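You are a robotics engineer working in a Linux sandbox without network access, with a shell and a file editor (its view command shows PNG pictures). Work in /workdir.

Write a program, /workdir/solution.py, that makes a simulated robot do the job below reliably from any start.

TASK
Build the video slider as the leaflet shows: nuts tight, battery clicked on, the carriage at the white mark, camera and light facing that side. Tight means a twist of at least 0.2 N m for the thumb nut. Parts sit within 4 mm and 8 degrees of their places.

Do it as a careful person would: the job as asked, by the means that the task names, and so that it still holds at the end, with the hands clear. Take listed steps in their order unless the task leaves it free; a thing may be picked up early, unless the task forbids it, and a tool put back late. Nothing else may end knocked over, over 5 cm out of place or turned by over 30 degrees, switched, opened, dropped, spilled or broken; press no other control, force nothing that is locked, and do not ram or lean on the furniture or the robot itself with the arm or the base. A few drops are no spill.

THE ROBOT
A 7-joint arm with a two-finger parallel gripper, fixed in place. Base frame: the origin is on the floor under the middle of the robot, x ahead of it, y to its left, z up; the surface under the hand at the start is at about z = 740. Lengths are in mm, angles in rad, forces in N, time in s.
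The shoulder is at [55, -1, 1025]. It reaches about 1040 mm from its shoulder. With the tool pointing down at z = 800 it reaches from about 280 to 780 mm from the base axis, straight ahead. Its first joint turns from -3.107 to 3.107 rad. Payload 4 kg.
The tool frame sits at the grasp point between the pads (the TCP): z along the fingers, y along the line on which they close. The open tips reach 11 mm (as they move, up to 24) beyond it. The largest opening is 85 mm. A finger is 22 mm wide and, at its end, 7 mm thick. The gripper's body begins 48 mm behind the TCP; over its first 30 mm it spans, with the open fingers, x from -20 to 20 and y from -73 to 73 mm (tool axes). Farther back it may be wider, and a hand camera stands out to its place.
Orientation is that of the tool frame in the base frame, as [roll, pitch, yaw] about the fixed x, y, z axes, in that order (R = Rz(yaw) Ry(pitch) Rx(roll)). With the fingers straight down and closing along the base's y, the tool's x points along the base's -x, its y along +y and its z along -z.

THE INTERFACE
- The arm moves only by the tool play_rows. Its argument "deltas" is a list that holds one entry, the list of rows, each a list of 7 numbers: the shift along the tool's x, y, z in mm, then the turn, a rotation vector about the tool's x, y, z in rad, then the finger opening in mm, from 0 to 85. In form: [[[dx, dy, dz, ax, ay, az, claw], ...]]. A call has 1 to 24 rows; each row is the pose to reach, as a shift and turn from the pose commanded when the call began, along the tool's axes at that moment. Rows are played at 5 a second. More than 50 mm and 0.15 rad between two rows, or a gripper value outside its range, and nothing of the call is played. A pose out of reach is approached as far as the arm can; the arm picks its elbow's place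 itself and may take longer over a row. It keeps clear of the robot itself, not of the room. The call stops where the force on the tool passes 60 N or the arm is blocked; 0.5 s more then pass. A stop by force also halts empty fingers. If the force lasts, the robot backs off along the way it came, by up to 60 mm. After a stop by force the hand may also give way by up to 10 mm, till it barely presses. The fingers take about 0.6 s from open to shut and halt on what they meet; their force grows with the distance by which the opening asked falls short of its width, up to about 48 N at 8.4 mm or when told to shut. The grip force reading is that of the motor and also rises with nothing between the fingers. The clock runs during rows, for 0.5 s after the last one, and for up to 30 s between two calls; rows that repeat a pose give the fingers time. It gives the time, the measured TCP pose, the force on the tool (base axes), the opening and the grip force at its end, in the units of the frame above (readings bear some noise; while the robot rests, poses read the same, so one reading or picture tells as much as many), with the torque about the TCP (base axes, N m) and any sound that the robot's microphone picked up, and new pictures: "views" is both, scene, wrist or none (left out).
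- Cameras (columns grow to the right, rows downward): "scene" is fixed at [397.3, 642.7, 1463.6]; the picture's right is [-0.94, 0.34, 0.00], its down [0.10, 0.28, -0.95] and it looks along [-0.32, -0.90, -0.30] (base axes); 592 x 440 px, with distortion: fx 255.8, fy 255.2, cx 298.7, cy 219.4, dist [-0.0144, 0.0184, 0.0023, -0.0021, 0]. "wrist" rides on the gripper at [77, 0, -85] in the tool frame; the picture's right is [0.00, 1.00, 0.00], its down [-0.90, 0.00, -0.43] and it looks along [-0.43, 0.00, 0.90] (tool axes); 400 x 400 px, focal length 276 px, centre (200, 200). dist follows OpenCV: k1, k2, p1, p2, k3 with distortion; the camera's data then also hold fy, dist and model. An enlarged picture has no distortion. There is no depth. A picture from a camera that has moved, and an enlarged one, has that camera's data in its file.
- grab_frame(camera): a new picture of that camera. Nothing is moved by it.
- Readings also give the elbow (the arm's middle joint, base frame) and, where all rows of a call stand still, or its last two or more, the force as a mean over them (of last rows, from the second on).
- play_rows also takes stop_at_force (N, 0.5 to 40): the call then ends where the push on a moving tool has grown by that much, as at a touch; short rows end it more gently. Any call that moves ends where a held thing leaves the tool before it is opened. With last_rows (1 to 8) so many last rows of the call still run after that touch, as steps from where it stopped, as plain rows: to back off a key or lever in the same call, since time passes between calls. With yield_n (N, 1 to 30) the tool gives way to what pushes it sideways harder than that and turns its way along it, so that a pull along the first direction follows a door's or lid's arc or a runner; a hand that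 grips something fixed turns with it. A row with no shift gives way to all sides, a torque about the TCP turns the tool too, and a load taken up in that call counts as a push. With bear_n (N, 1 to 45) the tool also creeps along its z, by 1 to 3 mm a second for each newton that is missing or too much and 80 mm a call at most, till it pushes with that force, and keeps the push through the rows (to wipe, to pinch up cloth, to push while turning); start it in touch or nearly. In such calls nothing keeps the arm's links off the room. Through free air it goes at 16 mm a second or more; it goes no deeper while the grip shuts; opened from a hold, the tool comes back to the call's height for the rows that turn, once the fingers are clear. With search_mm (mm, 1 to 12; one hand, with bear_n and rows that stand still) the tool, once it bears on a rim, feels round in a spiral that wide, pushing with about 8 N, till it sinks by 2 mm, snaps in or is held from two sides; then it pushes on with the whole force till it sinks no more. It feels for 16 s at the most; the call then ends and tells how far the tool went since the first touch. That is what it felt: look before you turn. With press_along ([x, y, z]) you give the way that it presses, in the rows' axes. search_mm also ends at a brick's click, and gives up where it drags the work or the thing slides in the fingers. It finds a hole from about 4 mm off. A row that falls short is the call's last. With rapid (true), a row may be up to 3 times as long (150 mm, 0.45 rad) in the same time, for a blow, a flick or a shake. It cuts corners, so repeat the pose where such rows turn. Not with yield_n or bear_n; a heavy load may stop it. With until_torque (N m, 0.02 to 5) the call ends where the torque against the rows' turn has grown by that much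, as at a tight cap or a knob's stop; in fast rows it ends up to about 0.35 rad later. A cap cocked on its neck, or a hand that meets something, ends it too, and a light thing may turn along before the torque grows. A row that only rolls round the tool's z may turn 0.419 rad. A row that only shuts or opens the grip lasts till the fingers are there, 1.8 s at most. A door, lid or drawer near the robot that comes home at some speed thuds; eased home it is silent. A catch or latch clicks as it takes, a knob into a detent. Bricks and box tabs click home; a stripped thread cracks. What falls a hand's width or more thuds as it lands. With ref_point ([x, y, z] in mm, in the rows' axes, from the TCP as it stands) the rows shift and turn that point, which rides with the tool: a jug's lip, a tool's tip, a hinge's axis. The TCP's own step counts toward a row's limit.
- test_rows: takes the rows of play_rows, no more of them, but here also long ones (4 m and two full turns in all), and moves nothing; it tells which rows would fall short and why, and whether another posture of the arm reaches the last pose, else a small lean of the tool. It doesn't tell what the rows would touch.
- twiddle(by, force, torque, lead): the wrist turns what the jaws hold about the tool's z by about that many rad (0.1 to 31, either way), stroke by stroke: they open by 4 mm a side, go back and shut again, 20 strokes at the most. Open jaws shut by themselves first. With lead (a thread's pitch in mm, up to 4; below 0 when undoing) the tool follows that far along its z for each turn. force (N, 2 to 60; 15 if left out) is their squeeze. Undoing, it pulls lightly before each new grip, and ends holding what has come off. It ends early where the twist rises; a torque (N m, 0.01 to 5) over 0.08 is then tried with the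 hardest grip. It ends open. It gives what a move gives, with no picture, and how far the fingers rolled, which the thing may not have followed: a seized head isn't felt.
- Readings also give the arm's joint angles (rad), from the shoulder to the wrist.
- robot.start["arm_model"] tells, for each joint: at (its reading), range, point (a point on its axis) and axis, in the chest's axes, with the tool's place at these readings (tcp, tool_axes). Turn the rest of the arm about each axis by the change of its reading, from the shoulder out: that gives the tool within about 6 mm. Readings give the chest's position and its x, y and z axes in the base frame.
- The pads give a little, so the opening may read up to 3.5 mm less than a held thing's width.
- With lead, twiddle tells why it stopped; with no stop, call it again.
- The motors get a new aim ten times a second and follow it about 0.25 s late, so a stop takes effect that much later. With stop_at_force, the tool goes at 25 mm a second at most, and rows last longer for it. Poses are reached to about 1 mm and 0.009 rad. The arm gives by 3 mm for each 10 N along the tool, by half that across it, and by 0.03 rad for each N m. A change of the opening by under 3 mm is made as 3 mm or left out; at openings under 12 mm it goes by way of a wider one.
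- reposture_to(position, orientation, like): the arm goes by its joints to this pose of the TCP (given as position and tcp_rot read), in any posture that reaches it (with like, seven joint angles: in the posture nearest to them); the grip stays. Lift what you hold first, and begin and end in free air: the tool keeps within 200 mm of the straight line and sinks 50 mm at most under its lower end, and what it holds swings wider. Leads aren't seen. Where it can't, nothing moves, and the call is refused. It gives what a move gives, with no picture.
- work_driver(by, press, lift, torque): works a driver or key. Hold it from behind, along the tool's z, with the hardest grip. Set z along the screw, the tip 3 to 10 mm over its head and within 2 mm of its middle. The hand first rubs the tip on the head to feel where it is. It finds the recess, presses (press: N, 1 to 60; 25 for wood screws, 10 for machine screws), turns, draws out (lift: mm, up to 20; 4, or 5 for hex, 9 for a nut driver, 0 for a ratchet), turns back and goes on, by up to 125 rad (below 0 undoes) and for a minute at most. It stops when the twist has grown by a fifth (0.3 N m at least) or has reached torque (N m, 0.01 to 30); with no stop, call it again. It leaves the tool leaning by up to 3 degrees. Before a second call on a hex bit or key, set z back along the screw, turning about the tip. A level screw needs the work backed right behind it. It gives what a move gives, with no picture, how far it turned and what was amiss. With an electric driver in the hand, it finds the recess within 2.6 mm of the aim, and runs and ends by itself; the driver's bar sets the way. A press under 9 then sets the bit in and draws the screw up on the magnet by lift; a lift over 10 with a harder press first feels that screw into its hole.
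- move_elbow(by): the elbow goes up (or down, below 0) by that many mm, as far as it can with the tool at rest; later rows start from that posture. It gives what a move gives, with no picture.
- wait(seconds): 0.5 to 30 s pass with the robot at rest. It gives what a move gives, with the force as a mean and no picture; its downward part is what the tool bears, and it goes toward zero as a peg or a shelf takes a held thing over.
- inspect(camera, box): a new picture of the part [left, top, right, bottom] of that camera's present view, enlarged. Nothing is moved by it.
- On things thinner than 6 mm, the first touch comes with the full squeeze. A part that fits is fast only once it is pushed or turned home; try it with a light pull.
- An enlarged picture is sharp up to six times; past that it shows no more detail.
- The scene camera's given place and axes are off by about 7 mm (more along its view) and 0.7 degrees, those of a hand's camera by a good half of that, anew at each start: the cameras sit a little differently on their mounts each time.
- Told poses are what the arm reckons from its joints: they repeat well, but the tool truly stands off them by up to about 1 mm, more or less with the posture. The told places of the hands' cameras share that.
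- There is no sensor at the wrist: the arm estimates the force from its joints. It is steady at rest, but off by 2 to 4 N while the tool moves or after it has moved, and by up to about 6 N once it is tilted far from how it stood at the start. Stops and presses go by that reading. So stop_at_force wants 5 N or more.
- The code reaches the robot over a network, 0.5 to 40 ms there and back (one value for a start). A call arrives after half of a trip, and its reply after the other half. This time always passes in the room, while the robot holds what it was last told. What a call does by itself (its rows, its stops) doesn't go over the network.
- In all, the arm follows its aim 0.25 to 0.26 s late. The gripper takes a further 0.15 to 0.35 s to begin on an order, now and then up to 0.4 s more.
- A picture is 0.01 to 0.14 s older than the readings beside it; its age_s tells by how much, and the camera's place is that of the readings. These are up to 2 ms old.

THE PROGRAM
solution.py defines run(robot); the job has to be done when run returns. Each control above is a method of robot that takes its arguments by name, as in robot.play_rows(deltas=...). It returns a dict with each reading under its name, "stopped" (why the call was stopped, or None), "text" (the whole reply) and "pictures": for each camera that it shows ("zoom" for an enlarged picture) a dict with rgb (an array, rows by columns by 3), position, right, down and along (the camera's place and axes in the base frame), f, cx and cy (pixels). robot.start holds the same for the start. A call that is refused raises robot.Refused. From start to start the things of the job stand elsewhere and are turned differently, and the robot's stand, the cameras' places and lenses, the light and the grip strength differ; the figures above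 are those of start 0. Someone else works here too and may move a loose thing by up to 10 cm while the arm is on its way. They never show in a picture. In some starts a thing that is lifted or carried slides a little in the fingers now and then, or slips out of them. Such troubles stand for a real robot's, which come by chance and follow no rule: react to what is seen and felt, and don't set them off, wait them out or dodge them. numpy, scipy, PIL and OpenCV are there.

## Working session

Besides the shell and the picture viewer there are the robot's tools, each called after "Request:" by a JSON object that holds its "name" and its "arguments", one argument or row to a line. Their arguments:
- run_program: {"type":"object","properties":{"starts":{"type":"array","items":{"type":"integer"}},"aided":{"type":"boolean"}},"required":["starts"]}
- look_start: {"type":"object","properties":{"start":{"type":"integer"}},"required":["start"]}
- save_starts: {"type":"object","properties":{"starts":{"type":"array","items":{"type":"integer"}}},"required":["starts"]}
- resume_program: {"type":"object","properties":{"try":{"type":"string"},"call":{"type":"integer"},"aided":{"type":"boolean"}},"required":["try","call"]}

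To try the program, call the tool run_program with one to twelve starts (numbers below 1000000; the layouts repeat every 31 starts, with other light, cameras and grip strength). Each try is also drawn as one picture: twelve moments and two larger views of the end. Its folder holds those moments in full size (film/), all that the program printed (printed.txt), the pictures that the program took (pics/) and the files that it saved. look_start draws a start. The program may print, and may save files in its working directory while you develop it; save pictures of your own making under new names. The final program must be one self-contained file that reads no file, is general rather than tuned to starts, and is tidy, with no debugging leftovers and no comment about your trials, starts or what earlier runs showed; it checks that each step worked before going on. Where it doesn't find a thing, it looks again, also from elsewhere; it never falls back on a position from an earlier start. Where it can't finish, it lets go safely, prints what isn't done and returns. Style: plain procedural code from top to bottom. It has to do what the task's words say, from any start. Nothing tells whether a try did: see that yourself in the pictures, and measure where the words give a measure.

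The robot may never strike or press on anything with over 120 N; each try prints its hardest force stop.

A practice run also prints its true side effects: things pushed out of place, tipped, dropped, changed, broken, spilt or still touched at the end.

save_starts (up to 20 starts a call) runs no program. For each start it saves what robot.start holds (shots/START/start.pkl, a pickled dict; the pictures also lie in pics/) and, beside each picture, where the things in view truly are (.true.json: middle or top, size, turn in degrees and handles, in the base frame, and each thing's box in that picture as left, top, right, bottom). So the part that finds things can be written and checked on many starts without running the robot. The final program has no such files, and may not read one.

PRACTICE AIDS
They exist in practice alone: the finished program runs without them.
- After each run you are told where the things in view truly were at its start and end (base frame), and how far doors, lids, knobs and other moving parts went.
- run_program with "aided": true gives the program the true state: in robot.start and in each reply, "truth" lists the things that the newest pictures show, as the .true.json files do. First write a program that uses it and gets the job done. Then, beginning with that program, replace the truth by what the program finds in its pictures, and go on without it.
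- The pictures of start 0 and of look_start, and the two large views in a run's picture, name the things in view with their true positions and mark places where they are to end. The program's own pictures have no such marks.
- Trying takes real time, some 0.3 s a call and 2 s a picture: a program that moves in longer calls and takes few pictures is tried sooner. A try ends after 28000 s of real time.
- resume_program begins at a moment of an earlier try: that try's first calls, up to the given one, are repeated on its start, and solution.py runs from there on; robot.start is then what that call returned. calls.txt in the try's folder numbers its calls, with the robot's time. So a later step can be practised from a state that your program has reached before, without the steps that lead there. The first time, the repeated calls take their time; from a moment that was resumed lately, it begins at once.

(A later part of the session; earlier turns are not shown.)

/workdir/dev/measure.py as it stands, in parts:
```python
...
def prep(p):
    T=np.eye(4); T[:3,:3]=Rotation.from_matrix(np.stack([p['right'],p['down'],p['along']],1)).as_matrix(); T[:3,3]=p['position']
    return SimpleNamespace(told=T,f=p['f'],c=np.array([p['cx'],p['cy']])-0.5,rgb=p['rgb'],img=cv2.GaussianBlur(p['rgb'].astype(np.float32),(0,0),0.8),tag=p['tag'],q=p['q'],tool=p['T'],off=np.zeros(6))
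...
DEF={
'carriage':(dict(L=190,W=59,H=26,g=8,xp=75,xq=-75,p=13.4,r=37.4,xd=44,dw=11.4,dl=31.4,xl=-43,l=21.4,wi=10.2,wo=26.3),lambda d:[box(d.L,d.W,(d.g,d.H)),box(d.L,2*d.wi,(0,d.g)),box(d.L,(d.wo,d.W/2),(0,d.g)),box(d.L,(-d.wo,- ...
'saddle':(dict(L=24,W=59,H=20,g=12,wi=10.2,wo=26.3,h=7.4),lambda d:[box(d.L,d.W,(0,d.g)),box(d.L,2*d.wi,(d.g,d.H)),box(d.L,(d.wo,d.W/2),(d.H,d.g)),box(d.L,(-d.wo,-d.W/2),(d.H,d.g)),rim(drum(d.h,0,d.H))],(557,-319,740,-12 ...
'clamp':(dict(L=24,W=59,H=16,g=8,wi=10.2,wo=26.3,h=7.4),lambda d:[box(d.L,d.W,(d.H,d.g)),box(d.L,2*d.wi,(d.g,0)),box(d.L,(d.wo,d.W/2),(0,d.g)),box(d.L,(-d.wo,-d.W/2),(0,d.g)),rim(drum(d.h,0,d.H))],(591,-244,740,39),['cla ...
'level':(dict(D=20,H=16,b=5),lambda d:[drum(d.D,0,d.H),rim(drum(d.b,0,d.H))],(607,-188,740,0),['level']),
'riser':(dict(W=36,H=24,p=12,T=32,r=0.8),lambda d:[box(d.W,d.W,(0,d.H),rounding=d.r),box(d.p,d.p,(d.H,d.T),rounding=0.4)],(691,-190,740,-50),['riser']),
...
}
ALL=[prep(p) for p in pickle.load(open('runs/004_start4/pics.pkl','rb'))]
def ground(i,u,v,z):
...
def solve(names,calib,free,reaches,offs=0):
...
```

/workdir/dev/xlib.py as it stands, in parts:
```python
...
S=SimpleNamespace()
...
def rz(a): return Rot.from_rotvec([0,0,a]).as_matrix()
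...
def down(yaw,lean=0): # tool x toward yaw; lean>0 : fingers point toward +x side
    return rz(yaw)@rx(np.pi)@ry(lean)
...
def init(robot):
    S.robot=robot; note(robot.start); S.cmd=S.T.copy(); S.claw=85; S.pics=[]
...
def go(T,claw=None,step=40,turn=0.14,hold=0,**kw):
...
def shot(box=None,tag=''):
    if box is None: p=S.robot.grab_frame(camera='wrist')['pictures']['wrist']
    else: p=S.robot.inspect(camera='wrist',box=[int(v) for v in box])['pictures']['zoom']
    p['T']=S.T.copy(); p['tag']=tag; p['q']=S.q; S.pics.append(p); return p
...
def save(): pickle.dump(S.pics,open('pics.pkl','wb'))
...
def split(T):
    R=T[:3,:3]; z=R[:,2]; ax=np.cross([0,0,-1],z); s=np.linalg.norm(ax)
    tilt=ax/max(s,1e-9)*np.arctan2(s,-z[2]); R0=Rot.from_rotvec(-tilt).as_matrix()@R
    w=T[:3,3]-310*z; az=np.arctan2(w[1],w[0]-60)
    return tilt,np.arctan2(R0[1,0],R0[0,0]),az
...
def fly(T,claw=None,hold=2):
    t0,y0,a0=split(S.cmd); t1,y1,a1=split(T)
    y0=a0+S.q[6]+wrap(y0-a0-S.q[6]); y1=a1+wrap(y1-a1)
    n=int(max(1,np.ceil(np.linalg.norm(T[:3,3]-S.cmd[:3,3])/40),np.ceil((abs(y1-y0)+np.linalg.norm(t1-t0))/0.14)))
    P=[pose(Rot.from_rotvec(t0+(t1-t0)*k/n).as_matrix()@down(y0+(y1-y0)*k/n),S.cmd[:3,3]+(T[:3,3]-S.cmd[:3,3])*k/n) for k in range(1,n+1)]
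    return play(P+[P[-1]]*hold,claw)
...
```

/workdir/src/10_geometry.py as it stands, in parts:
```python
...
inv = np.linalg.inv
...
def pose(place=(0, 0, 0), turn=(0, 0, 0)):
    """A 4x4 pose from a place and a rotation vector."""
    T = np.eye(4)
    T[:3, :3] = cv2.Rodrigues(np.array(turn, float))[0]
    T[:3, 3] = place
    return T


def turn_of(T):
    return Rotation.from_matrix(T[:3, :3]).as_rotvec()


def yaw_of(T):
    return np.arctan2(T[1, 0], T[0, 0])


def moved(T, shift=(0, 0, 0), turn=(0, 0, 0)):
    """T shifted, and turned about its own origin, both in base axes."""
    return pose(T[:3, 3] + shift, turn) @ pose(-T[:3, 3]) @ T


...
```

View /workdir/tmp/a.png

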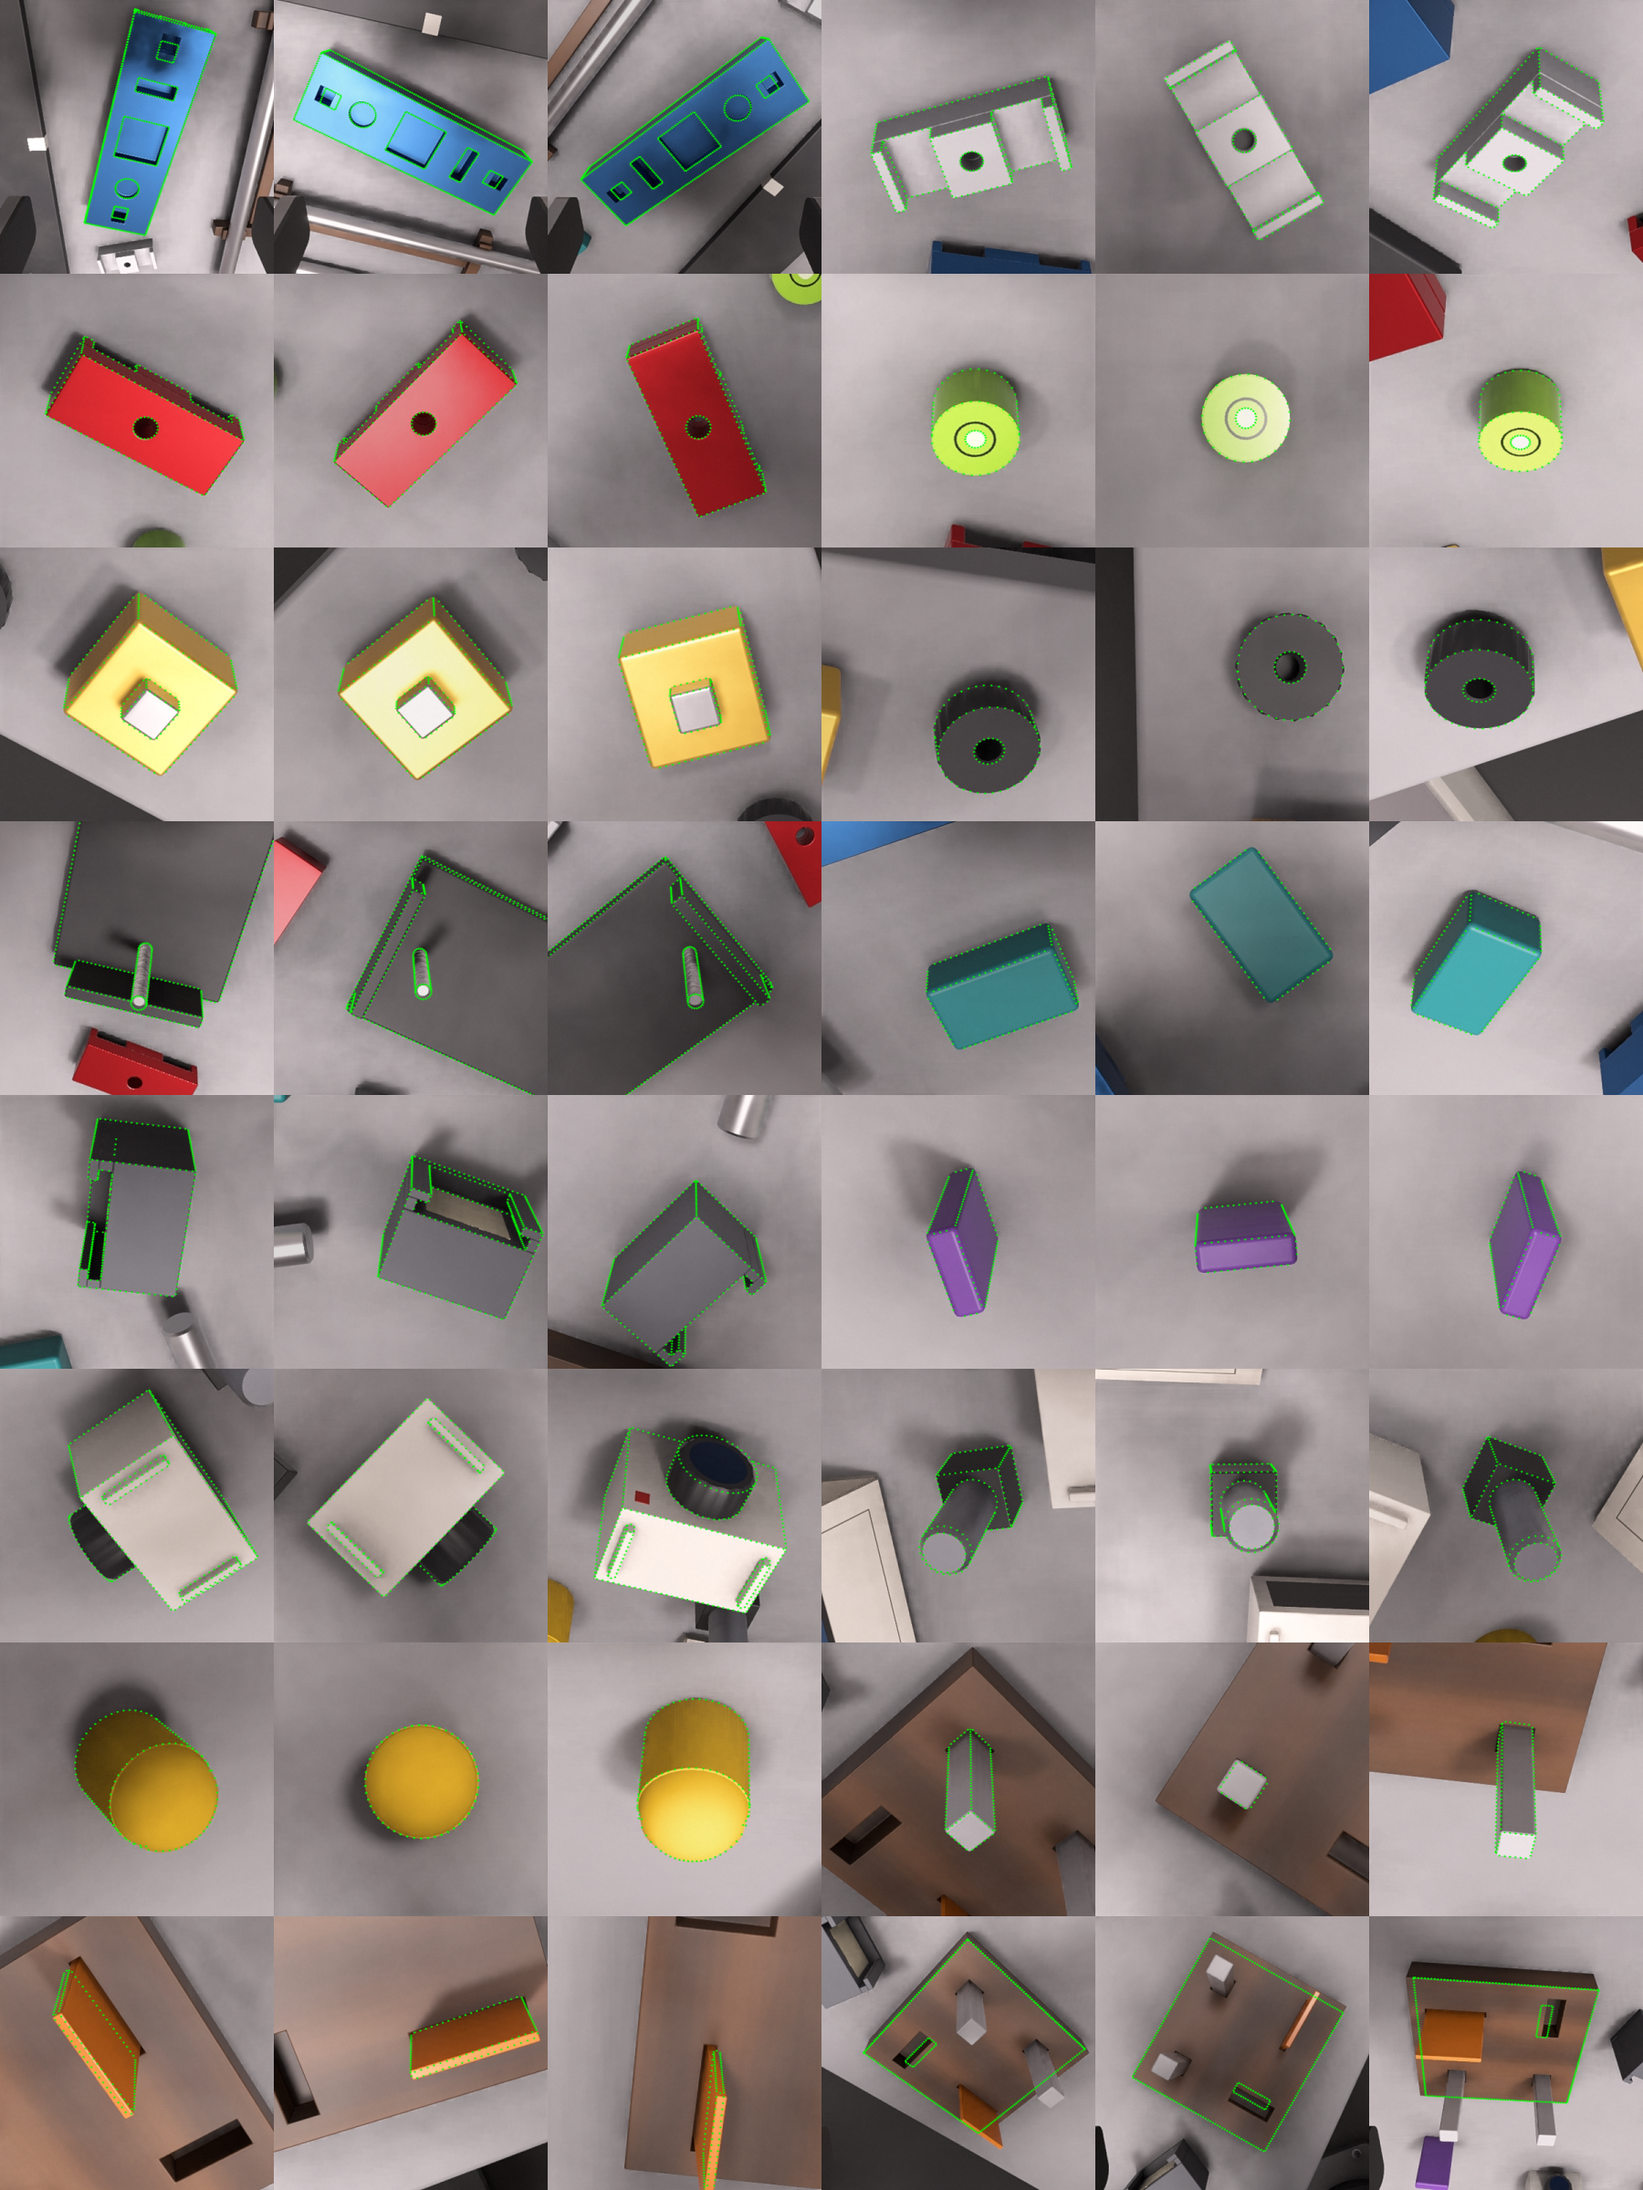

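```bash
cd /workdir; cat > dev/measure2.py <<'E'
src=open('dev/measure.py').read().split("if __name__")[0]; exec(src)
D,TT,FIX,FS=pickle.load(open('tmp/meas.pkl','rb'))
D['carriage'].update(xp=80,xq=-80,xd=46,xl=-48,L=190); D['stand'].update(L=120,W=110,H=20,sx0=-41,sx1=-30,sy0=-45.5,sy1=-14)
TT['stand']=moved(TT['stand']@pose([-2.2,0,0]),[0,0,-19.5]); TT['base'][2,3]=739.7; D['base'].update(H=11.5,wh=37.5,sh=61,wi=172)
for n in ('carriage','clamp','battery','camera'): DEF[n][3].append(n+'_full')
DEF['carriage'][3].extend(['mark_full','saddle_full','battery_full'])
names=[n for n in DEF if n!='filter']
solve(names,2,1,[2,1.5,1.5],offs=3)
for k in range(3): solve(names,2,1,[1.2,1,1],offs=3)
solve(names,2,1,[0.7,0.6],offs=3)
for n in names: print(n,TT[n][:3,3].round(1),round(np.degrees(yaw_of(TT[n])),1),{k:round(float(v),2) for k,v in D[n].items()})
print(np.array([p.off[:3] for p in ALL if p.off.any()]).std(0))
pickle.dump((D,TT,FIX,FS),open('tmp/meas2.pkl','wb'))
E
export OMP_NUM_THREADS=1; time python3 dev/measure2.py | cut -c1-260
```

```text
fix [-1.44 -2.38 -2.1 ] [-0.0024 -0.0064 -0.0007] [np.float64(1.006160108727179)] {'carriage': (0.196, 0.59), 'saddle': (0.119, 0.82), 'clamp': (0.161, 0.77), 'level': (0.078, 0.91), 'riser': (0.121, 0.64), 'nut': (0.142, 0.8), 'base': (0.133, 0.2), 'battery':
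fix [-1.47 -2.37 -1.42] [-0.0024 -0.0063 -0.0008] [np.float64(1.003885731693808)] {'carriage': (0.151, 0.51), 'saddle': (0.097, 0.77), 'clamp': (0.126, 0.69), 'level': (0.06, 0.89), 'riser': (0.085, 0.62), 'nut': (0.108, 0.75), 'base': (0.098, 0.19), 'battery'
fix [-1.48 -2.33 -1.07] [-0.0022 -0.0062 -0.0007] [np.float64(1.0026165694522196)] {'carriage': (0.149, 0.52), 'saddle': (0.096, 0.77), 'clamp': (0.126, 0.69), 'level': (0.058, 0.9), 'riser': (0.084, 0.62), 'nut': (0.106, 0.76), 'base': (0.098, 0.19), 'battery
fix [-1.48 -2.32 -0.92] [-0.0022 -0.0062 -0.0007] [np.float64(1.0020913780013538)] {'carriage': (0.149, 0.52), 'saddle': (0.096, 0.77), 'clamp': (0.125, 0.7), 'level': (0.054, 0.9), 'riser': (0.064, 0.66), 'nut': (0.106, 0.76), 'base': (0.098, 0.19), 'battery'
fix [-1.51 -2.35 -0.75] [-0.0023 -0.0061 -0.0008] [np.float64(1.001499197991645)] {'carriage': (0.106, 0.41), 'saddle': (0.077, 0.67), 'clamp': (0.094, 0.57), 'level': (0.04, 0.87), 'riser': (0.048, 0.63), 'nut': (0.075, 0.68), 'base': (0.073, 0.17), 'battery'
carriage [ 446.6 -418.   739.8] -147.7 {'L': 189.86, 'W': 58.71, 'H': 25.31, 'g': 5.74, 'xp': 79.87, 'xq': -79.99, 'p': 12.68, 'r': 37.04, 'xd': 45.87, 'dw': 10.93, 'dl': 30.48, 'xl': -48.1, 'l': 21.69, 'wi': 9.9, 'wo': 28.87}
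saddle [ 555.5 -321.6  739.4] -121.1 {'L': 23.77, 'W': 58.82, 'H': 19.66, 'g': 12.84, 'wi': 9.91, 'wo': 26.1, 'h': 7.25}
clamp [ 590.4 -246.2  739.7] 39.2 {'L': 23.72, 'W': 58.69, 'H': 15.4, 'g': 6.43, 'wi': 10.07, 'wo': 26.0, 'h': 7.53}
level [ 606.2 -189.8  740.6] 0.0 {'D': 20.02, 'H': 15.02, 'b': 4.66}
riser [ 689.6 -192.   739.5] -50.2 {'W': 35.95, 'H': 24.1, 'p': 11.72, 'T': 31.94, 'r': 1.52}
nut [ 735.3 -229.3  742. ] -0.0 {'D': 26.14, 'H': 13.54, 'h': 7.81, 'l': 2.47}
base [ 543.3 -495.3  741.1] -131.7 {'L': 355.95, 'W': 79.68, 'H': 10.37, 'wi': 172.28, 'ww': 59.74, 'wh': 36.26, 'xs': 159.18, 's': 5.99, 'sh': 60.11, 'st': 5.0, 'mw': 12.28, 'my': -25.88, 'mo': -40.43}
battery [ 315.4 -511.4  739.6] 125.8 {'L': 44.03, 'W': 26.1, 'H': 18.11, 'r': 2.39}
light [ 215.9 -495.3  739.7] 16.1 {'L': 45.76, 'b': 12.88, 'H': 43.62, 'f1': -17.4, 'f2': -20.38, 'x1': 19.82, 'x2': 16.13, 'z': 5.59}
drive [ 187.  -718.7  738.8] -57.7 {'L': 9.77, 'W': 29.8, 'H': 52.71, 'r': 1.82}
camera [ 327.7 -691.1  739.8] -141.7 {'L': 57.9, 'W': 36.05, 'H': 43.37, 'r0': 23.01, 'r1': 25.35, 'rw': 23.89, 'rh': 47.18, 'ld': 28.47, 'ly': -30.61, 'lz': 23.57, 'lx': 0.11}
mic [ 384.5 -707.6  739.8] 131.9 {'W': 21.72, 'H': 21.68, 'D': 15.98, 'T': 59.69, 't': 12.99}
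wind [ 351.5 -786.9  740.2] 0.0 {'D': 31.97, 'H': 28.92, 'd': 32.08, 'c': 27.97}
post [ 179.6 -576.   742.5] -140.3 {'W': 11.81, 'H': 71.72, 'l': 13.25}
stand [ 136.9 -573.1  739.5] -139.9 {'L': 119.9, 'W': 109.98, 'H': 19.47, 'sx0': -41.53, 'sx1': -29.42, 'sy0': -46.14, 'sy1': -13.76}
[0.1703102 0.1570558 0.1336261]
real	0m32.041s
user	0m31.418s
sys	0m0.616s
```

```bash
cd /workdir; cat > tmp/m.py <<'E'
src=open('dev/measure.py').read().split("if __name__")[0]; exec(src)
np.set_printoptions(suppress=True,precision=4)
M=np.array([np.r_[(inv(p.tool)@p.told)[:3,3],turn_of(inv(p.tool)@p.told)] for p in ALL])
print(M.mean(0),M.std(0)); print(inv(ALL[0].tool)@ALL[0].told)
for i in range(0,20,3):
    d=pickle.load(open(f'shots/{i}/start.pkl','rb')); p=d['pictures']['wrist']; T=pose(d['position'],Rotation.from_euler('xyz',d['tcp_rot']).as_rotvec())
    p.update(tag='',q=0,T=T); p=prep(p); A=inv(T)@p.told; print(A[:3,3],turn_of(A))
E
python3 tmp/m.py
```

```text
[ 76.9248   0.2032 -84.3554  -0.349   -0.3488   1.5424] [1.5627 1.5095 0.3479 0.0009 0.0009 0.0007]
[[  0.0001  -0.9032  -0.4293  77.8914]
 [  1.      -0.       0.0004  -2.0729]
 [ -0.0003  -0.4293   0.9032 -84.8096]
 [  0.       0.       0.       1.    ]]
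[ 77.601   -2.4182 -84.7014] [-0.3493 -0.3483  1.5438]
[ 75.6006  -0.9208 -84.5004] [-0.3496 -0.3479  1.5425]
[ 78.8308  -0.4603 -84.4572] [-0.3486 -0.3473  1.5423]
[ 75.402    1.3143 -84.398 ] [-0.3497 -0.3504  1.5422]
[ 78.4006   1.0037 -84.6994] [-0.3491 -0.3487  1.5428]
[ 74.7705   1.0155 -84.3502] [-0.3489 -0.3513  1.5431]
[ 75.4015  -0.7458 -84.2013] [-0.3504 -0.3487  1.5446]
```

```bash
cd /workdir; cat > tmp/m.py <<'E'
src=open('dev/measure.py').read().split("if __name")[0]; exec(src)
from scipy.optimize import least_squares
np.set_printoptions(suppress=True,precision=4)
def res(x):
    out=[]
    for p in ALL:
        C=moved(p.tool@pose(x[:3],x[3:6]),x[6:9],x[9:12]); E=inv(C)@p.told; out.append(np.r_[E[:3,3],200*turn_of(E)])
    return np.ravel(out)
s=least_squares(res,[77,0,-85,-.349,-.349,1.542,0,0,0,0,0,0]); print(s.x, s.fun.reshape(-1,6).std(0), abs(s.fun.reshape(-1,6)).max(0))
D,TT,FIX,FS=pickle.load(open('tmp/meas2.pkl','rb')); FS=[1.0]
for p in ALL: p.told=p.tool@pose(s.x[:3],s.x[3:6])
for n in TT: TT[n]=moved(TT[n],-s.x[6:9])
for n in ('carriage','clamp','battery','camera'): DEF[n][3].append(n+'_full')
DEF['carriage'][3].extend(['mark_full','saddle_full','battery_full'])
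names=[n for n in DEF if n!='filter']
solve(names,1,1,[1.2,1,1,1,0.7,0.7],offs=3)
for n in names: print(n,TT[n][:3,3].round(1),round(np.degrees(yaw_of(TT[n])),1),end='; ')
print(np.array([p.off[:3] for p in ALL if p.off.any()]).std(0))
E
OMP_NUM_THREADS=1 python3 tmp/m.py | cut -c1-900 | sed 's/{.*//'
```

```text
[ 76.865   -0.0178 -84.4321  -0.3489  -0.3489   1.5425  -1.3573  -1.727
   0.0233  -0.0002   0.0007   0.0001] [0.1619 0.1654 0.1449 0.1232 0.126  0.1381] [0.4241 0.4401 0.37   0.3077 0.3706 0.4645]
fix [-1.48 -2.31 -0.79] [-0.0022 -0.0063 -0.0011] [np.float64(1.0000000000003153)] 
carriage [ 448.1 -416.2  740.1] -147.7; saddle [ 557.2 -319.6  739.6] -121.1; clamp [ 591.7 -244.4  739.9] 39.2; level [ 607.6 -188.   740.4] 0.0; riser [ 691.  -190.2  739.5] -50.2; nut [ 736.8 -227.5  742.1] -0.0; base [ 544.9 -493.5  741.6] -131.7; battery [ 316.9 -509.6  739.8] 125.8; light [ 217.4 -493.5  739.8] 16.1; drive [ 188.6 -716.9  738.8] -57.7; camera [ 329.1 -689.3  740.1] -141.7; mic [ 386.1 -705.8  739.8] 132.0; wind [ 352.9 -785.   740. ] 0.0; post [ 181.2 -574.3  742.5] -140.4; stand [ 138.2 -571.4  739.8] -139.9; [0.1769 0.1542 0.1267]
```

```bash
cd /workdir
cat dev/xlib.py > solution.py; cat >> solution.py <<'E'
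def run(robot):
    init(robot)
    az=-0.95
    for roll in (0,np.pi/2):
        R=down(az,np.pi/2*0.9)@rz(roll)
        if roll==0: fly(pose(down(az,0.3),[400,-480,1000])); fly(pose(R,[470,-580,1030]))
        else: go(pose(R,[470,-580,1030]),hold=2)
        for o in (85,60,36,12,0):
            r=go(S.cmd,o,hold=6)
            p=robot.inspect(camera='scene',box=[230,100,470,330])['pictures']['zoom']; p.update(T=S.T.copy(),tag='scene',op=r['opening']); S.pics.append(p)
    fly(pose(down(-1.3),[150,-440,980]))
    fly(pose(down(-1.5),[40,-700,900]))
    go(pose(down(-1.5),[40,-700,830]))
    for o in (85,60,36,24,12,0):
        r=go(S.cmd,o,hold=6); shot(tag='fing')['op']=r['opening']
    go(pose(down(-1.5),[40,-700,930]),30)
    for c in ([480,-440,930],[350,-250,930]):
        T=pose(down(0.8),c); fly(T)
        print('DESC')
        for k in range(5): T=T.copy(); T[2,3]-=12; go(T,step=5,hold=1)
        for ax in (0,1):
            print('SMALL',ax)
            for d in [0.3]*4+[-0.3]*6: T=T.copy(); T[ax,3]+=d; go(T,hold=1)
        print('WAIT')
        for k in range(3): r=robot.wait(seconds=1); print(np.array(r['position'])-T[:3,3],r['tcp_rot'],r['wrist_force'])
        for k in range(3): T=T.copy(); T[2,3]-=3; go(T,step=1.5,hold=1)
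    print(r['text'])
    save()
E
```

```text
(no output)
```

Request:
{"name": "run_program", "arguments": {
  "starts": [4],
  "aided": true
}}

```text
start 4: the program ran to its end; ended at 131 s after 103 calls; force stops 0; side effects: none; picture: runs/005_start4/film.png
truly, at the start (base frame, mm): slider base middle [544.0, -493.0, 770.0], turned -132.0 degrees; rod saddle middle [557.0, -319.0, 750.0], turned -121.0 degrees; slider rod middle [381.0, -237.0, 747.0], turned -136.0 degrees; rod clamp middle [591.0, -244.0, 748.0], turned 39.0 degrees; rod saddle middle [562.0, -133.0, 750.0], turned -44.0 degrees; slider rod middle [382.0, -343.0, 759.0], turned -136.0 degrees; rod clamp middle [689.0, -314.0, 748.0], turned -141.0 degrees; carriage middle [448.0, -416.0, 753.0], turned -148.0 degrees; bubble level middle [607.0, -188.0, 748.0], turned -161.0 degrees; camera riser middle [691.0, -190.0, 756.0], turned -50.0 degrees; mini camera middle [325.0, -684.0, 764.0], turned -142.0 degrees; accessory post middle [181.0, -574.0, 780.0], turned -140.0 degrees; accessory post middle [131.0, -616.0, 780.0], turned -140.0 degrees; memory drive middle [188.0, -716.0, 766.0], turned -58.0 degrees; microphone middle [386.0, -705.0, 770.0], turned 132.0 degrees; windscreen middle [353.0, -784.0, 761.0], turned -167.0 degrees
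truly, at the end (base frame, mm): slider base middle [544.0, -493.0, 770.0], turned -132.0 degrees; rod saddle middle [557.0, -319.0, 750.0], turned -121.0 degrees; slider rod middle [381.0, -237.0, 747.0], turned -136.0 degrees; rod clamp middle [591.0, -244.0, 748.0], turned 39.0 degrees; rod saddle middle [562.0, -133.0, 750.0], turned -44.0 degrees; slider rod middle [382.0, -343.0, 759.0], turned -136.0 degrees; rod clamp middle [689.0, -314.0, 748.0], turned -141.0 degrees; carriage middle [448.0, -416.0, 753.0], turned -148.0 degrees; bubble level middle [607.0, -188.0, 748.0], turned -161.0 degrees; camera riser middle [691.0, -190.0, 756.0], turned -50.0 degrees; mini camera middle [325.0, -684.0, 764.0], turned -142.0 degrees; accessory post middle [181.0, -574.0, 780.0], turned -140.0 degrees; accessory post middle [131.0, -616.0, 780.0], turned -140.0 degrees; memory drive middle [188.0, -716.0, 766.0], turned -58.0 degrees; microphone middle [386.0, -705.0, 770.0], turned 132.0 degrees; windscreen middle [353.0, -784.0, 761.0], turned -167.0 degrees
go t 115.7 [ 349.4 -249.4  870. ] err [0.  0.3 0.3] [ 0.0004  0.002  -0.003 ] F [-0.7, -1.1, -0.3] op 30.0 q [-1.405  0.653 -1.028  1.96   0.7    0.937  0.824]
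go t 116.7 [ 349.4 -249.1  870. ] err [ 0.  -0.   0.3] [ 0.0004  0.002  -0.003 ] F [-0.7, -1.1, -0.3] op 30.0 q [-1.405  0.653 -1.028  1.96   0.7    0.937  0.824]
go t 117.6 [ 349.4 -248.8  870. ] err [ 0.  -0.3  0.3] [ 0.0004  0.002  -0.003 ] F [-0.8, -1.1, -0.3] op 30.0 q [-1.405  0.653 -1.028  1.96   0.7    0.937  0.824]
go t 118.5 [ 349.4 -249.1  870. ] err [ 0.  -0.   0.3] [ 0.0004  0.002  -0.003 ] F [-0.7, -1.1, -0.3] op 30.0 q [-1.405  0.653 -1.028  1.96   0.7    0.937  0.824]
go t 119.4 [ 349.4 -249.4  870. ] err [0.  0.3 0.3] [ 0.0004  0.002  -0.003 ] F [-0.7, -1.1, -0.3] op 30.0 q [-1.405  0.653 -1.028  1.96   0.7    0.937  0.824]
go t 120.3 [ 349.4 -249.7  870. ] err [0.  0.6 0.3] [ 0.0004  0.002  -0.003 ] F [-0.7, -1.1, -0.3] op 30.0 q [-1.405  0.653 -1.028  1.96   0.7    0.937  0.824]
go t 121.3 [ 349.4 -250.   870. ] err [ 0.  -0.1  0.4] [ 0.0004  0.002  -0.001 ] F [-0.2, -1.6, -0.4] op 30.0 q [-1.405  0.654 -1.026  1.957  0.7    0.939  0.826]
go t 122.2 [ 349.4 -250.3  870. ] err [0.  0.2 0.4] [ 0.0004  0.002  -0.003 ] F [-0.2, -1.6, -0.4] op 30.0 q [-1.405  0.654 -1.026  1.957  0.7    0.939  0.826]
go t 123.1 [ 349.4 -250.6  870. ] err [0.  0.5 0.4] [ 0.0004  0.002  -0.003 ] F [-0.1, -1.6, -0.4] op 30.0 q [-1.405  0.654 -1.026  1.957  0.7    0.939  0.826]
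WAIT
[0.  0.5 0.4] [3.142, -0.002, 0.803] [-0.1, -1.6, -0.4]
[0.  0.5 0.4] [3.142, -0.002, 0.803] [-0.1, -1.6, -0.4]
[0.  0.5 0.4] [3.142, -0.002, 0.803] [-0.1, -1.6, -0.4]
go t 128.8 [ 349.4 -250.6  867. ] err [0.3 0.1 0.4] [ 0.0004  0.002  -0.003 ] F [-0.1, -1.2, 0.2] op 30.0 q [-1.401  0.658 -1.021  1.96   0.705  0.932  0.822]
go t 129.9 [ 349.4 -250.6  864. ] err [0.1 0.2 0.2] [ 0.0004  0.002  -0.003 ] F [0.7, -1.6, 0.6] op 30.0 q [-1.398  0.663 -1.014  1.963  0.712  0.923  0.817]
go t 131.1 [ 349.4 -250.6  861. ] err [ 0.   0.1 -0.5] [ 0.0004  0.002  -0.003 ] F [0.3, -1.1, 0.8] op 30.0 q [-1.393  0.668 -1.007  1.969  0.719  0.915  0.812]
time: 127.7
position: [349.4, -250.1, 870.4]
tcp_rot: [3.142, -0.002, 0.803]
wrist_force: [-0.1, -1.6, -0.4]
mean force: [-0.13, -1.61, -0.43]
torque: [0.58, 0.05, -0.08]
opening: 30.0
gripper_force: 0.0
joint angles: [-1.405, 0.654, -1.026, 1.957, 0.7, 0.937, 0.826]
elbow: [93.0, -249.9, 1361.9]
chest position: [0.0, 0.0, 1024.8]
chest axes: [[1.0, 0.0, 0.0], [0.0, 1.0, 0.0], [0.0, 0.0, 1.0]]
```

```bash
cd /workdir; sed -n '/DESC/,$p' runs/005*/printed.txt | sed 's/ op .*//; s/go t [0-9.]* //' | head -38; cat > tmp/m.py <<'E'
import pickle,glob,cv2,numpy as np
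P=pickle.load(open(glob.glob('runs/005_*')[0]+'/pics.pkl','rb'))
out=[]
for i in (0,1,2,3,4,5,9):
    p=P[i]; a,z=np.meshgrid(np.arange(-100,120 if i>4 else 100,0.5),np.arange(-220,40,0.5))
    L=np.stack([a*(i>4)+11*(i<5),a*(i<5),z],-1); W=L@p['T'][:3,:3].T+p['T'][:3,3]-p['position']; d=W@p['along']
    im=cv2.remap(p['rgb'],(p['cx']+p['f']*(W@p['right'])/d).astype('f4'),(p['cy']+p['f']*(W@p['down'])/d).astype('f4'),cv2.INTER_CUBIC)
    im=(255*(im/255.)**0.6).astype('u1')[...,::-1].copy()
    im[::40,::3]=(0,255,0); im[::3,::40]=(0,255,0); im[440,:]=(0,0,255); im[:,200]=(0,0,255); cv2.putText(im,str(p['op']),(2,12),0,0.5,(0,255,255)); out.append(im)
A=np.hstack(out[:4]); B=np.hstack(out[4:]); B=np.hstack([B,np.zeros((520,A.shape[1]-B.shape[1],3),'u1')])
C=np.hstack([p['rgb'][...,::-1] for p in P[10:]]); C=cv2.resize(C,(1600,267),interpolation=cv2.INTER_AREA)
cv2.imwrite('tmp/a.png',np.vstack([A,B,C]))
E
python3 tmp/m.py
```

```text
DESC
[ 480. -440.  918.] err [ 0.2 -0.1 -0.1] [ 0.0004 -0.     -0.001 ] F [-0.1, -1.1, 1.6]
[ 480. -440.  906.] err [-0.5  0.3 -0.2] [ 0.0004 -0.     -0.001 ] F [0.0, -2.4, 0.0]
[ 480. -440.  894.] err [-0.4  0.2 -0.3] [ 0.0004 -0.     -0.001 ] F [0.3, -1.4, 0.2]
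[ 480. -440.  882.] err [ 0.1  0.  -0.2] [ 0.0004 -0.     -0.001 ] F [-0.5, -1.5, 1.4]
[ 480. -440.  870.] err [0.4 0.2 0. ] [ 0.0004 -0.     -0.001 ] F [0.5, -1.4, 1.0]
SMALL 0
[ 480.3 -440.   870. ] err [0.1 0.2 0.1] [ 0.0004 -0.     -0.001 ] F [0.5, -1.3, 1.1]
[ 480.6 -440.   870. ] err [-0.2  0.2  0.1] [ 0.0004 -0.     -0.001 ] F [0.4, -1.4, 1.1]
[ 480.9 -440.   870. ] err [-0.5  0.2  0.1] [ 0.0004 -0.     -0.001 ] F [0.4, -1.4, 1.1]
[ 481.2 -440.   870. ] err [ 0.2  0.1 -0.1] [ 0.0004 -0.     -0.001 ] F [0.5, -0.4, -0.3]
[ 480.9 -440.   870. ] err [0.4 0.  0. ] [ 0.0004 -0.     -0.001 ] F [0.5, -0.4, -0.2]
[ 480.6 -440.   870. ] err [-0.3  0.   0.3] [ 0.0004 -0.     -0.001 ] F [-0.2, -1.2, 0.4]
[ 480.3 -440.   870. ] err [0.  0.  0.2] [ 0.0004 -0.     -0.001 ] F [-0.2, -1.2, 0.4]
[ 480. -440.  870.] err [0.3 0.  0.2] [ 0.0004 -0.     -0.001 ] F [-0.2, -1.2, 0.4]
[ 479.7 -440.   870. ] err [-0.5  0.   0.1] [ 0.0004 -0.     -0.001 ] F [-0.6, -2.2, 1.0]
[ 479.4 -440.   870. ] err [-0.1  0.1  0. ] [ 0.0004 -0.     -0.001 ] F [-0.6, -2.1, 1.1]
SMALL 1
[ 479.4 -439.7  870. ] err [-0.1 -0.2  0. ] [ 0.0004 -0.     -0.001 ] F [-0.6, -2.1, 1.1]
[ 479.4 -439.4  870. ] err [-0.3  0.2  0.1] [ 0.0004 -0.     -0.001 ] F [-0.9, -2.1, 0.7]
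[ 479.4 -439.1  870. ] err [-0.3 -0.   0. ] [ 0.0004 -0.     -0.001 ] F [-0.8, -2.1, 0.7]
[ 479.4 -438.8  870. ] err [-0.3 -0.4  0. ] [ 0.0004 -0.     -0.001 ] F [-0.9, -2.2, 0.7]
[ 479.4 -439.1  870. ] err [-0.3 -0.1  0. ] [ 0.0004 -0.     -0.001 ] F [-0.9, -2.1, 0.7]
[ 479.4 -439.4  870. ] err [-0.3  0.2  0. ] [ 0.0004 -0.     -0.001 ] F [-0.8, -2.1, 0.7]
[ 479.4 -439.7  870. ] err [-0.2 -0.4 -0.3] [ 0.0004  0.002  -0.001 ] F [-0.6, -1.7, -0.6]
[ 479.4 -440.   870. ] err [-0.2 -0.1 -0.2] [ 0.0004 -0.     -0.001 ] F [-0.6, -1.8, -0.6]
[ 479.4 -440.3  870. ] err [-0.2  0.2 -0.2] [ 0.0004 -0.     -0.001 ] F [-0.6, -1.7, -0.6]
[ 479.4 -440.6  870. ] err [-0.2  0.5 -0.2] [ 0.0004 -0.     -0.001 ] F [-0.6, -1.7, -0.6]
WAIT
[-0.2  0.5 -0.2] [3.142, 0.0, 0.801] [-0.7, -1.7, -0.6]
[-0.2  0.5 -0.2] [3.142, 0.0, 0.801] [-0.7, -1.7, -0.7]
[-0.2  0.5 -0.2] [3.142, 0.0, 0.801] [-0.7, -1.7, -0.6]
[ 479.4 -440.6  867. ] err [-0.2  0.6 -0.1] [ 0.0004 -0.     -0.001 ] F [-0.2, -1.3, 0.3]
[ 479.4 -440.6  864. ] err [-0.3  0.5 -0.4] [ 0.0004 -0.     -0.001 ] F [-1.1, -1.3, 0.8]
[ 479.4 -440.6  861. ] err [0.  0.2 0. ] [ 0.0004 -0.     -0.001 ] F [0.1, -1.0, 1.2]
[ 350. -250.  930.] err [ 0.   0.2 -0.2] [ 0.0004  0.002  -0.001 ] F [-0.8, -2.7, 0.0]
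DESC
[ 350. -250.  918.] err [ 0.3  0.4 -0.4] [ 0.0004  0.002  -0.003 ] F [1.2, -2.0, 1.7]
```

View /workdir/tmp/a.png

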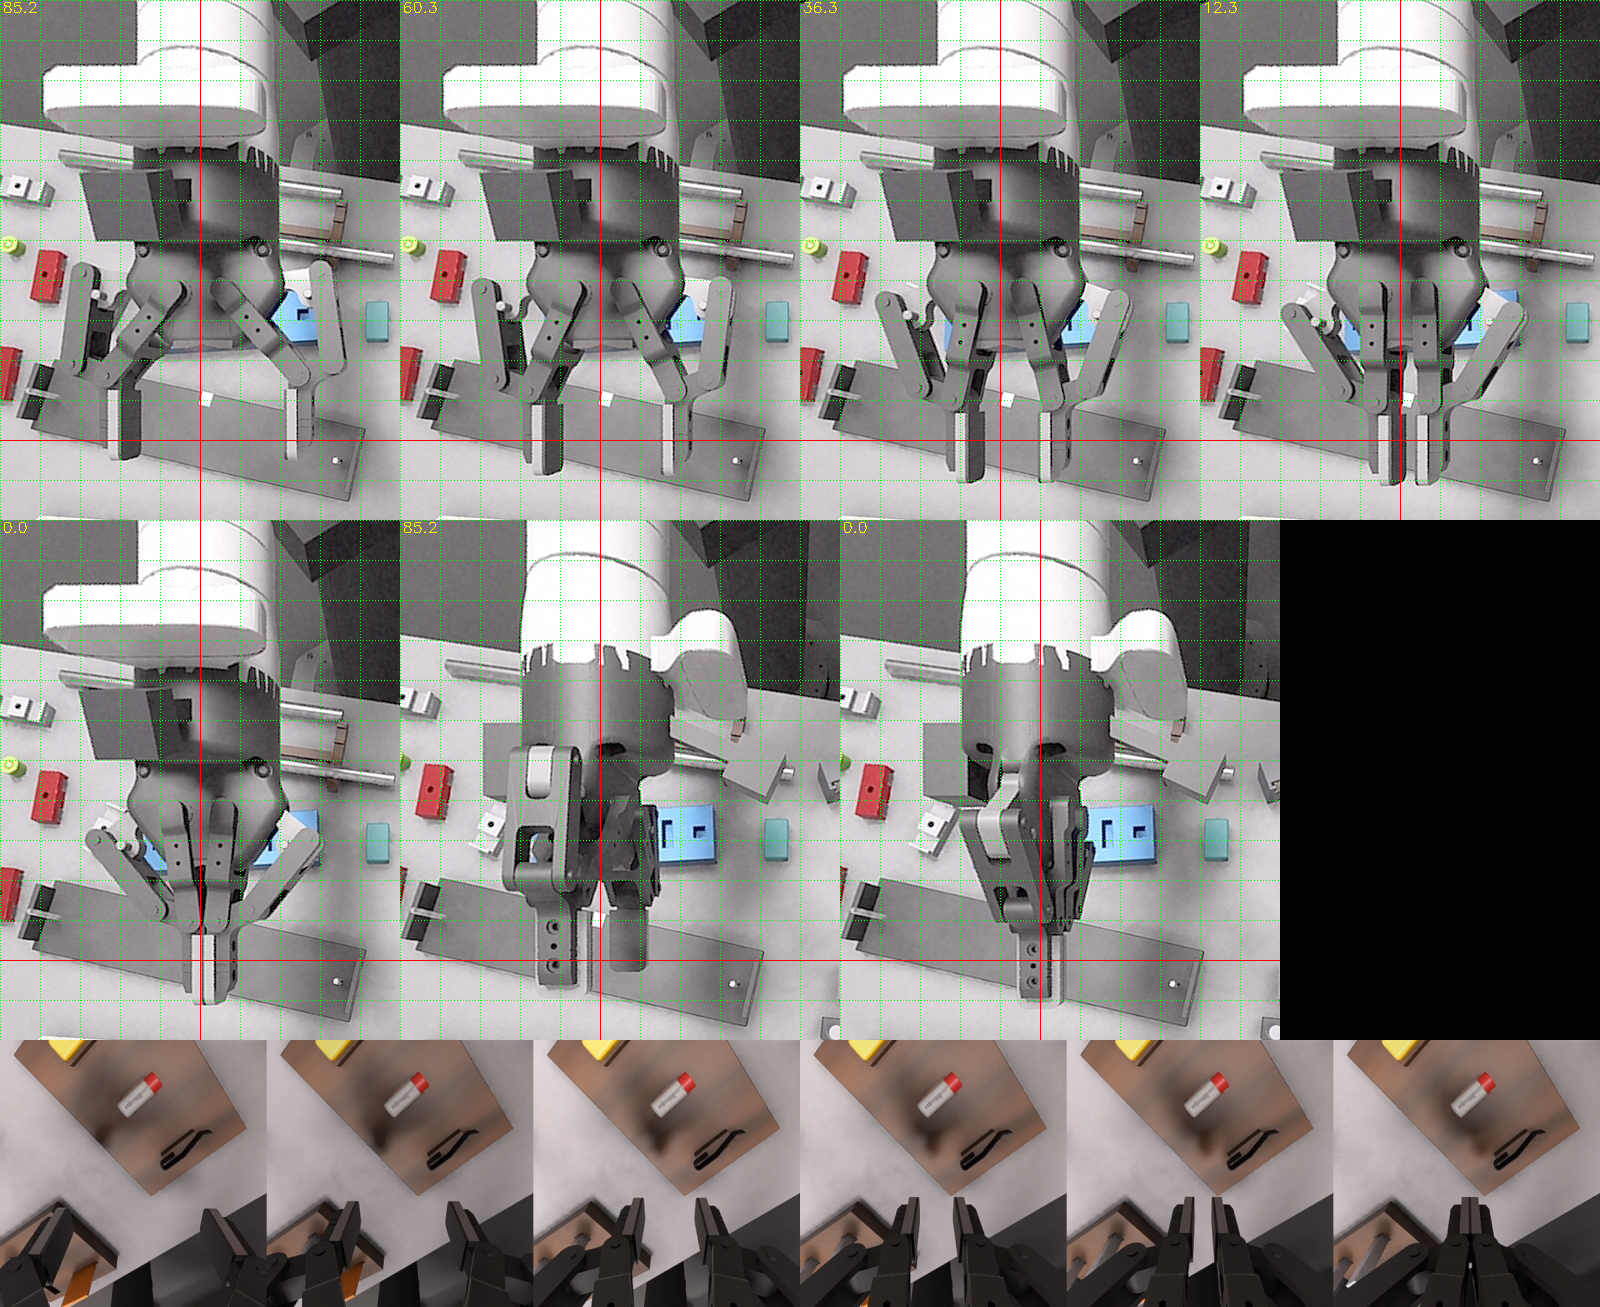

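```bash
cd /workdir
cat dev/xlib.py > solution.py; cat >> solution.py <<'E'
def run(robot):
    init(robot)
    X=np.array([607.6,-188,756.])
    T=pose(down(1.0),X+[0,0,75]); fly(pose(down(1.0),X+[0,0,175])); go(T,40,hold=2)
    def rec(tag):
        p=shot([150,160,250,260],tag); p['cmd']=S.cmd.copy(); p['F']=S.r['wrist_force']
    rec('0')
    for ax in (0,1):
        for d in [0.2]*7+[-0.2]*9: T=T.copy(); T[ax,3]+=d; go(T,hold=1); rec('s%d'%ax)
    for k in range(8): T=T.copy(); T[2,3]-=2; T[0,3]+=0.15; go(T,hold=1); rec('d')
    for k in range(4): T=T.copy(); T[2,3]+=2; go(T); rec('u')
    for k in range(2): robot.wait(seconds=1); rec('w')
    save()
    print('\n'*2000)
E
```

```text
(no output)
```

Request:
{"name": "run_program", "arguments": {
  "starts": [4],
  "aided": true
}}

```text
start 4: the program ran to its end; ended at 53 s after 96 calls; force stops 0; side effects: none; picture: runs/006_start4/film.png
truly, at the start (base frame, mm): slider base middle [544.0, -493.0, 770.0], turned -132.0 degrees; rod saddle middle [557.0, -319.0, 750.0], turned -121.0 degrees; slider rod middle [381.0, -237.0, 747.0], turned -136.0 degrees; rod clamp middle [591.0, -244.0, 748.0], turned 39.0 degrees; rod saddle middle [562.0, -133.0, 750.0], turned -44.0 degrees; slider rod middle [382.0, -343.0, 759.0], turned -136.0 degrees; rod clamp middle [689.0, -314.0, 748.0], turned -141.0 degrees; carriage middle [448.0, -416.0, 753.0], turned -148.0 degrees; bubble level middle [607.0, -188.0, 748.0], turned -161.0 degrees; camera riser middle [691.0, -190.0, 756.0], turned -50.0 degrees; mini camera middle [325.0, -684.0, 764.0], turned -142.0 degrees; accessory post middle [181.0, -574.0, 780.0], turned -140.0 degrees; accessory post middle [131.0, -616.0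, 780.0], turned -140.0 degrees; memory drive middle [188.0, -716.0, 766.0], turned -58.0 degrees; microphone middle [386.0, -705.0, 770.0], turned 132.0 degrees; windscreen middle [353.0, -784.0, 761.0], turned -167.0 degrees
truly, at the end (base frame, mm): slider base middle [544.0, -493.0, 770.0], turned -132.0 degrees; rod saddle middle [557.0, -319.0, 750.0], turned -121.0 degrees; slider rod middle [381.0, -237.0, 747.0], turned -136.0 degrees; rod clamp middle [591.0, -244.0, 748.0], turned 39.0 degrees; rod saddle middle [562.0, -133.0, 750.0], turned -44.0 degrees; slider rod middle [382.0, -343.0, 759.0], turned -136.0 degrees; rod clamp middle [689.0, -314.0, 748.0], turned -141.0 degrees; carriage middle [448.0, -416.0, 753.0], turned -148.0 degrees; bubble level middle [547.0, -185.0, 748.0], turned -163.0 degrees; camera riser middle [691.0, -190.0, 756.0], turned -50.0 degrees; mini camera middle [325.0, -684.0, 764.0], turned -142.0 degrees; accessory post middle [181.0, -574.0, 780.0], turned -140.0 degrees; accessory post middle [131.0, -616.0, 780.0], turned -140.0 degrees; memory drive middle [188.0, -716.0, 766.0], turned -58.0 degrees; microphone middle [386.0, -705.0, 770.0], turned 132.0 degrees; windscreen middle [353.0, -784.0, 761.0], turned -167.0 degrees
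 1.065  0.984]
go t 48.5 [ 608.4 -188.4  819. ] err [-0.1 -0.   0.5] [ 0.0026 -0.004   0.002 ] F [-1.5, -2.1, -0.1] op 40.8 q [-0.607  0.934 -0.56   1.281  0.511  1.07   0.984]
go t 49.3 [ 608.4 -188.4  821. ] err [-0.2  0.2 -0.4] [ 0.0026 -0.004   0.002 ] F [0.7, -1.1, -1.5] op 40.8 q [-0.607  0.932 -0.56   1.281  0.51   1.073  0.986]
go t 50.0 [ 608.4 -188.4  823. ] err [-0.2  0.3 -0.2] [ 0.0026 -0.004   0.002 ] F [0.3, -0.5, -0.7] op 40.8 q [-0.609  0.929 -0.562  1.279  0.51   1.077  0.988]
```

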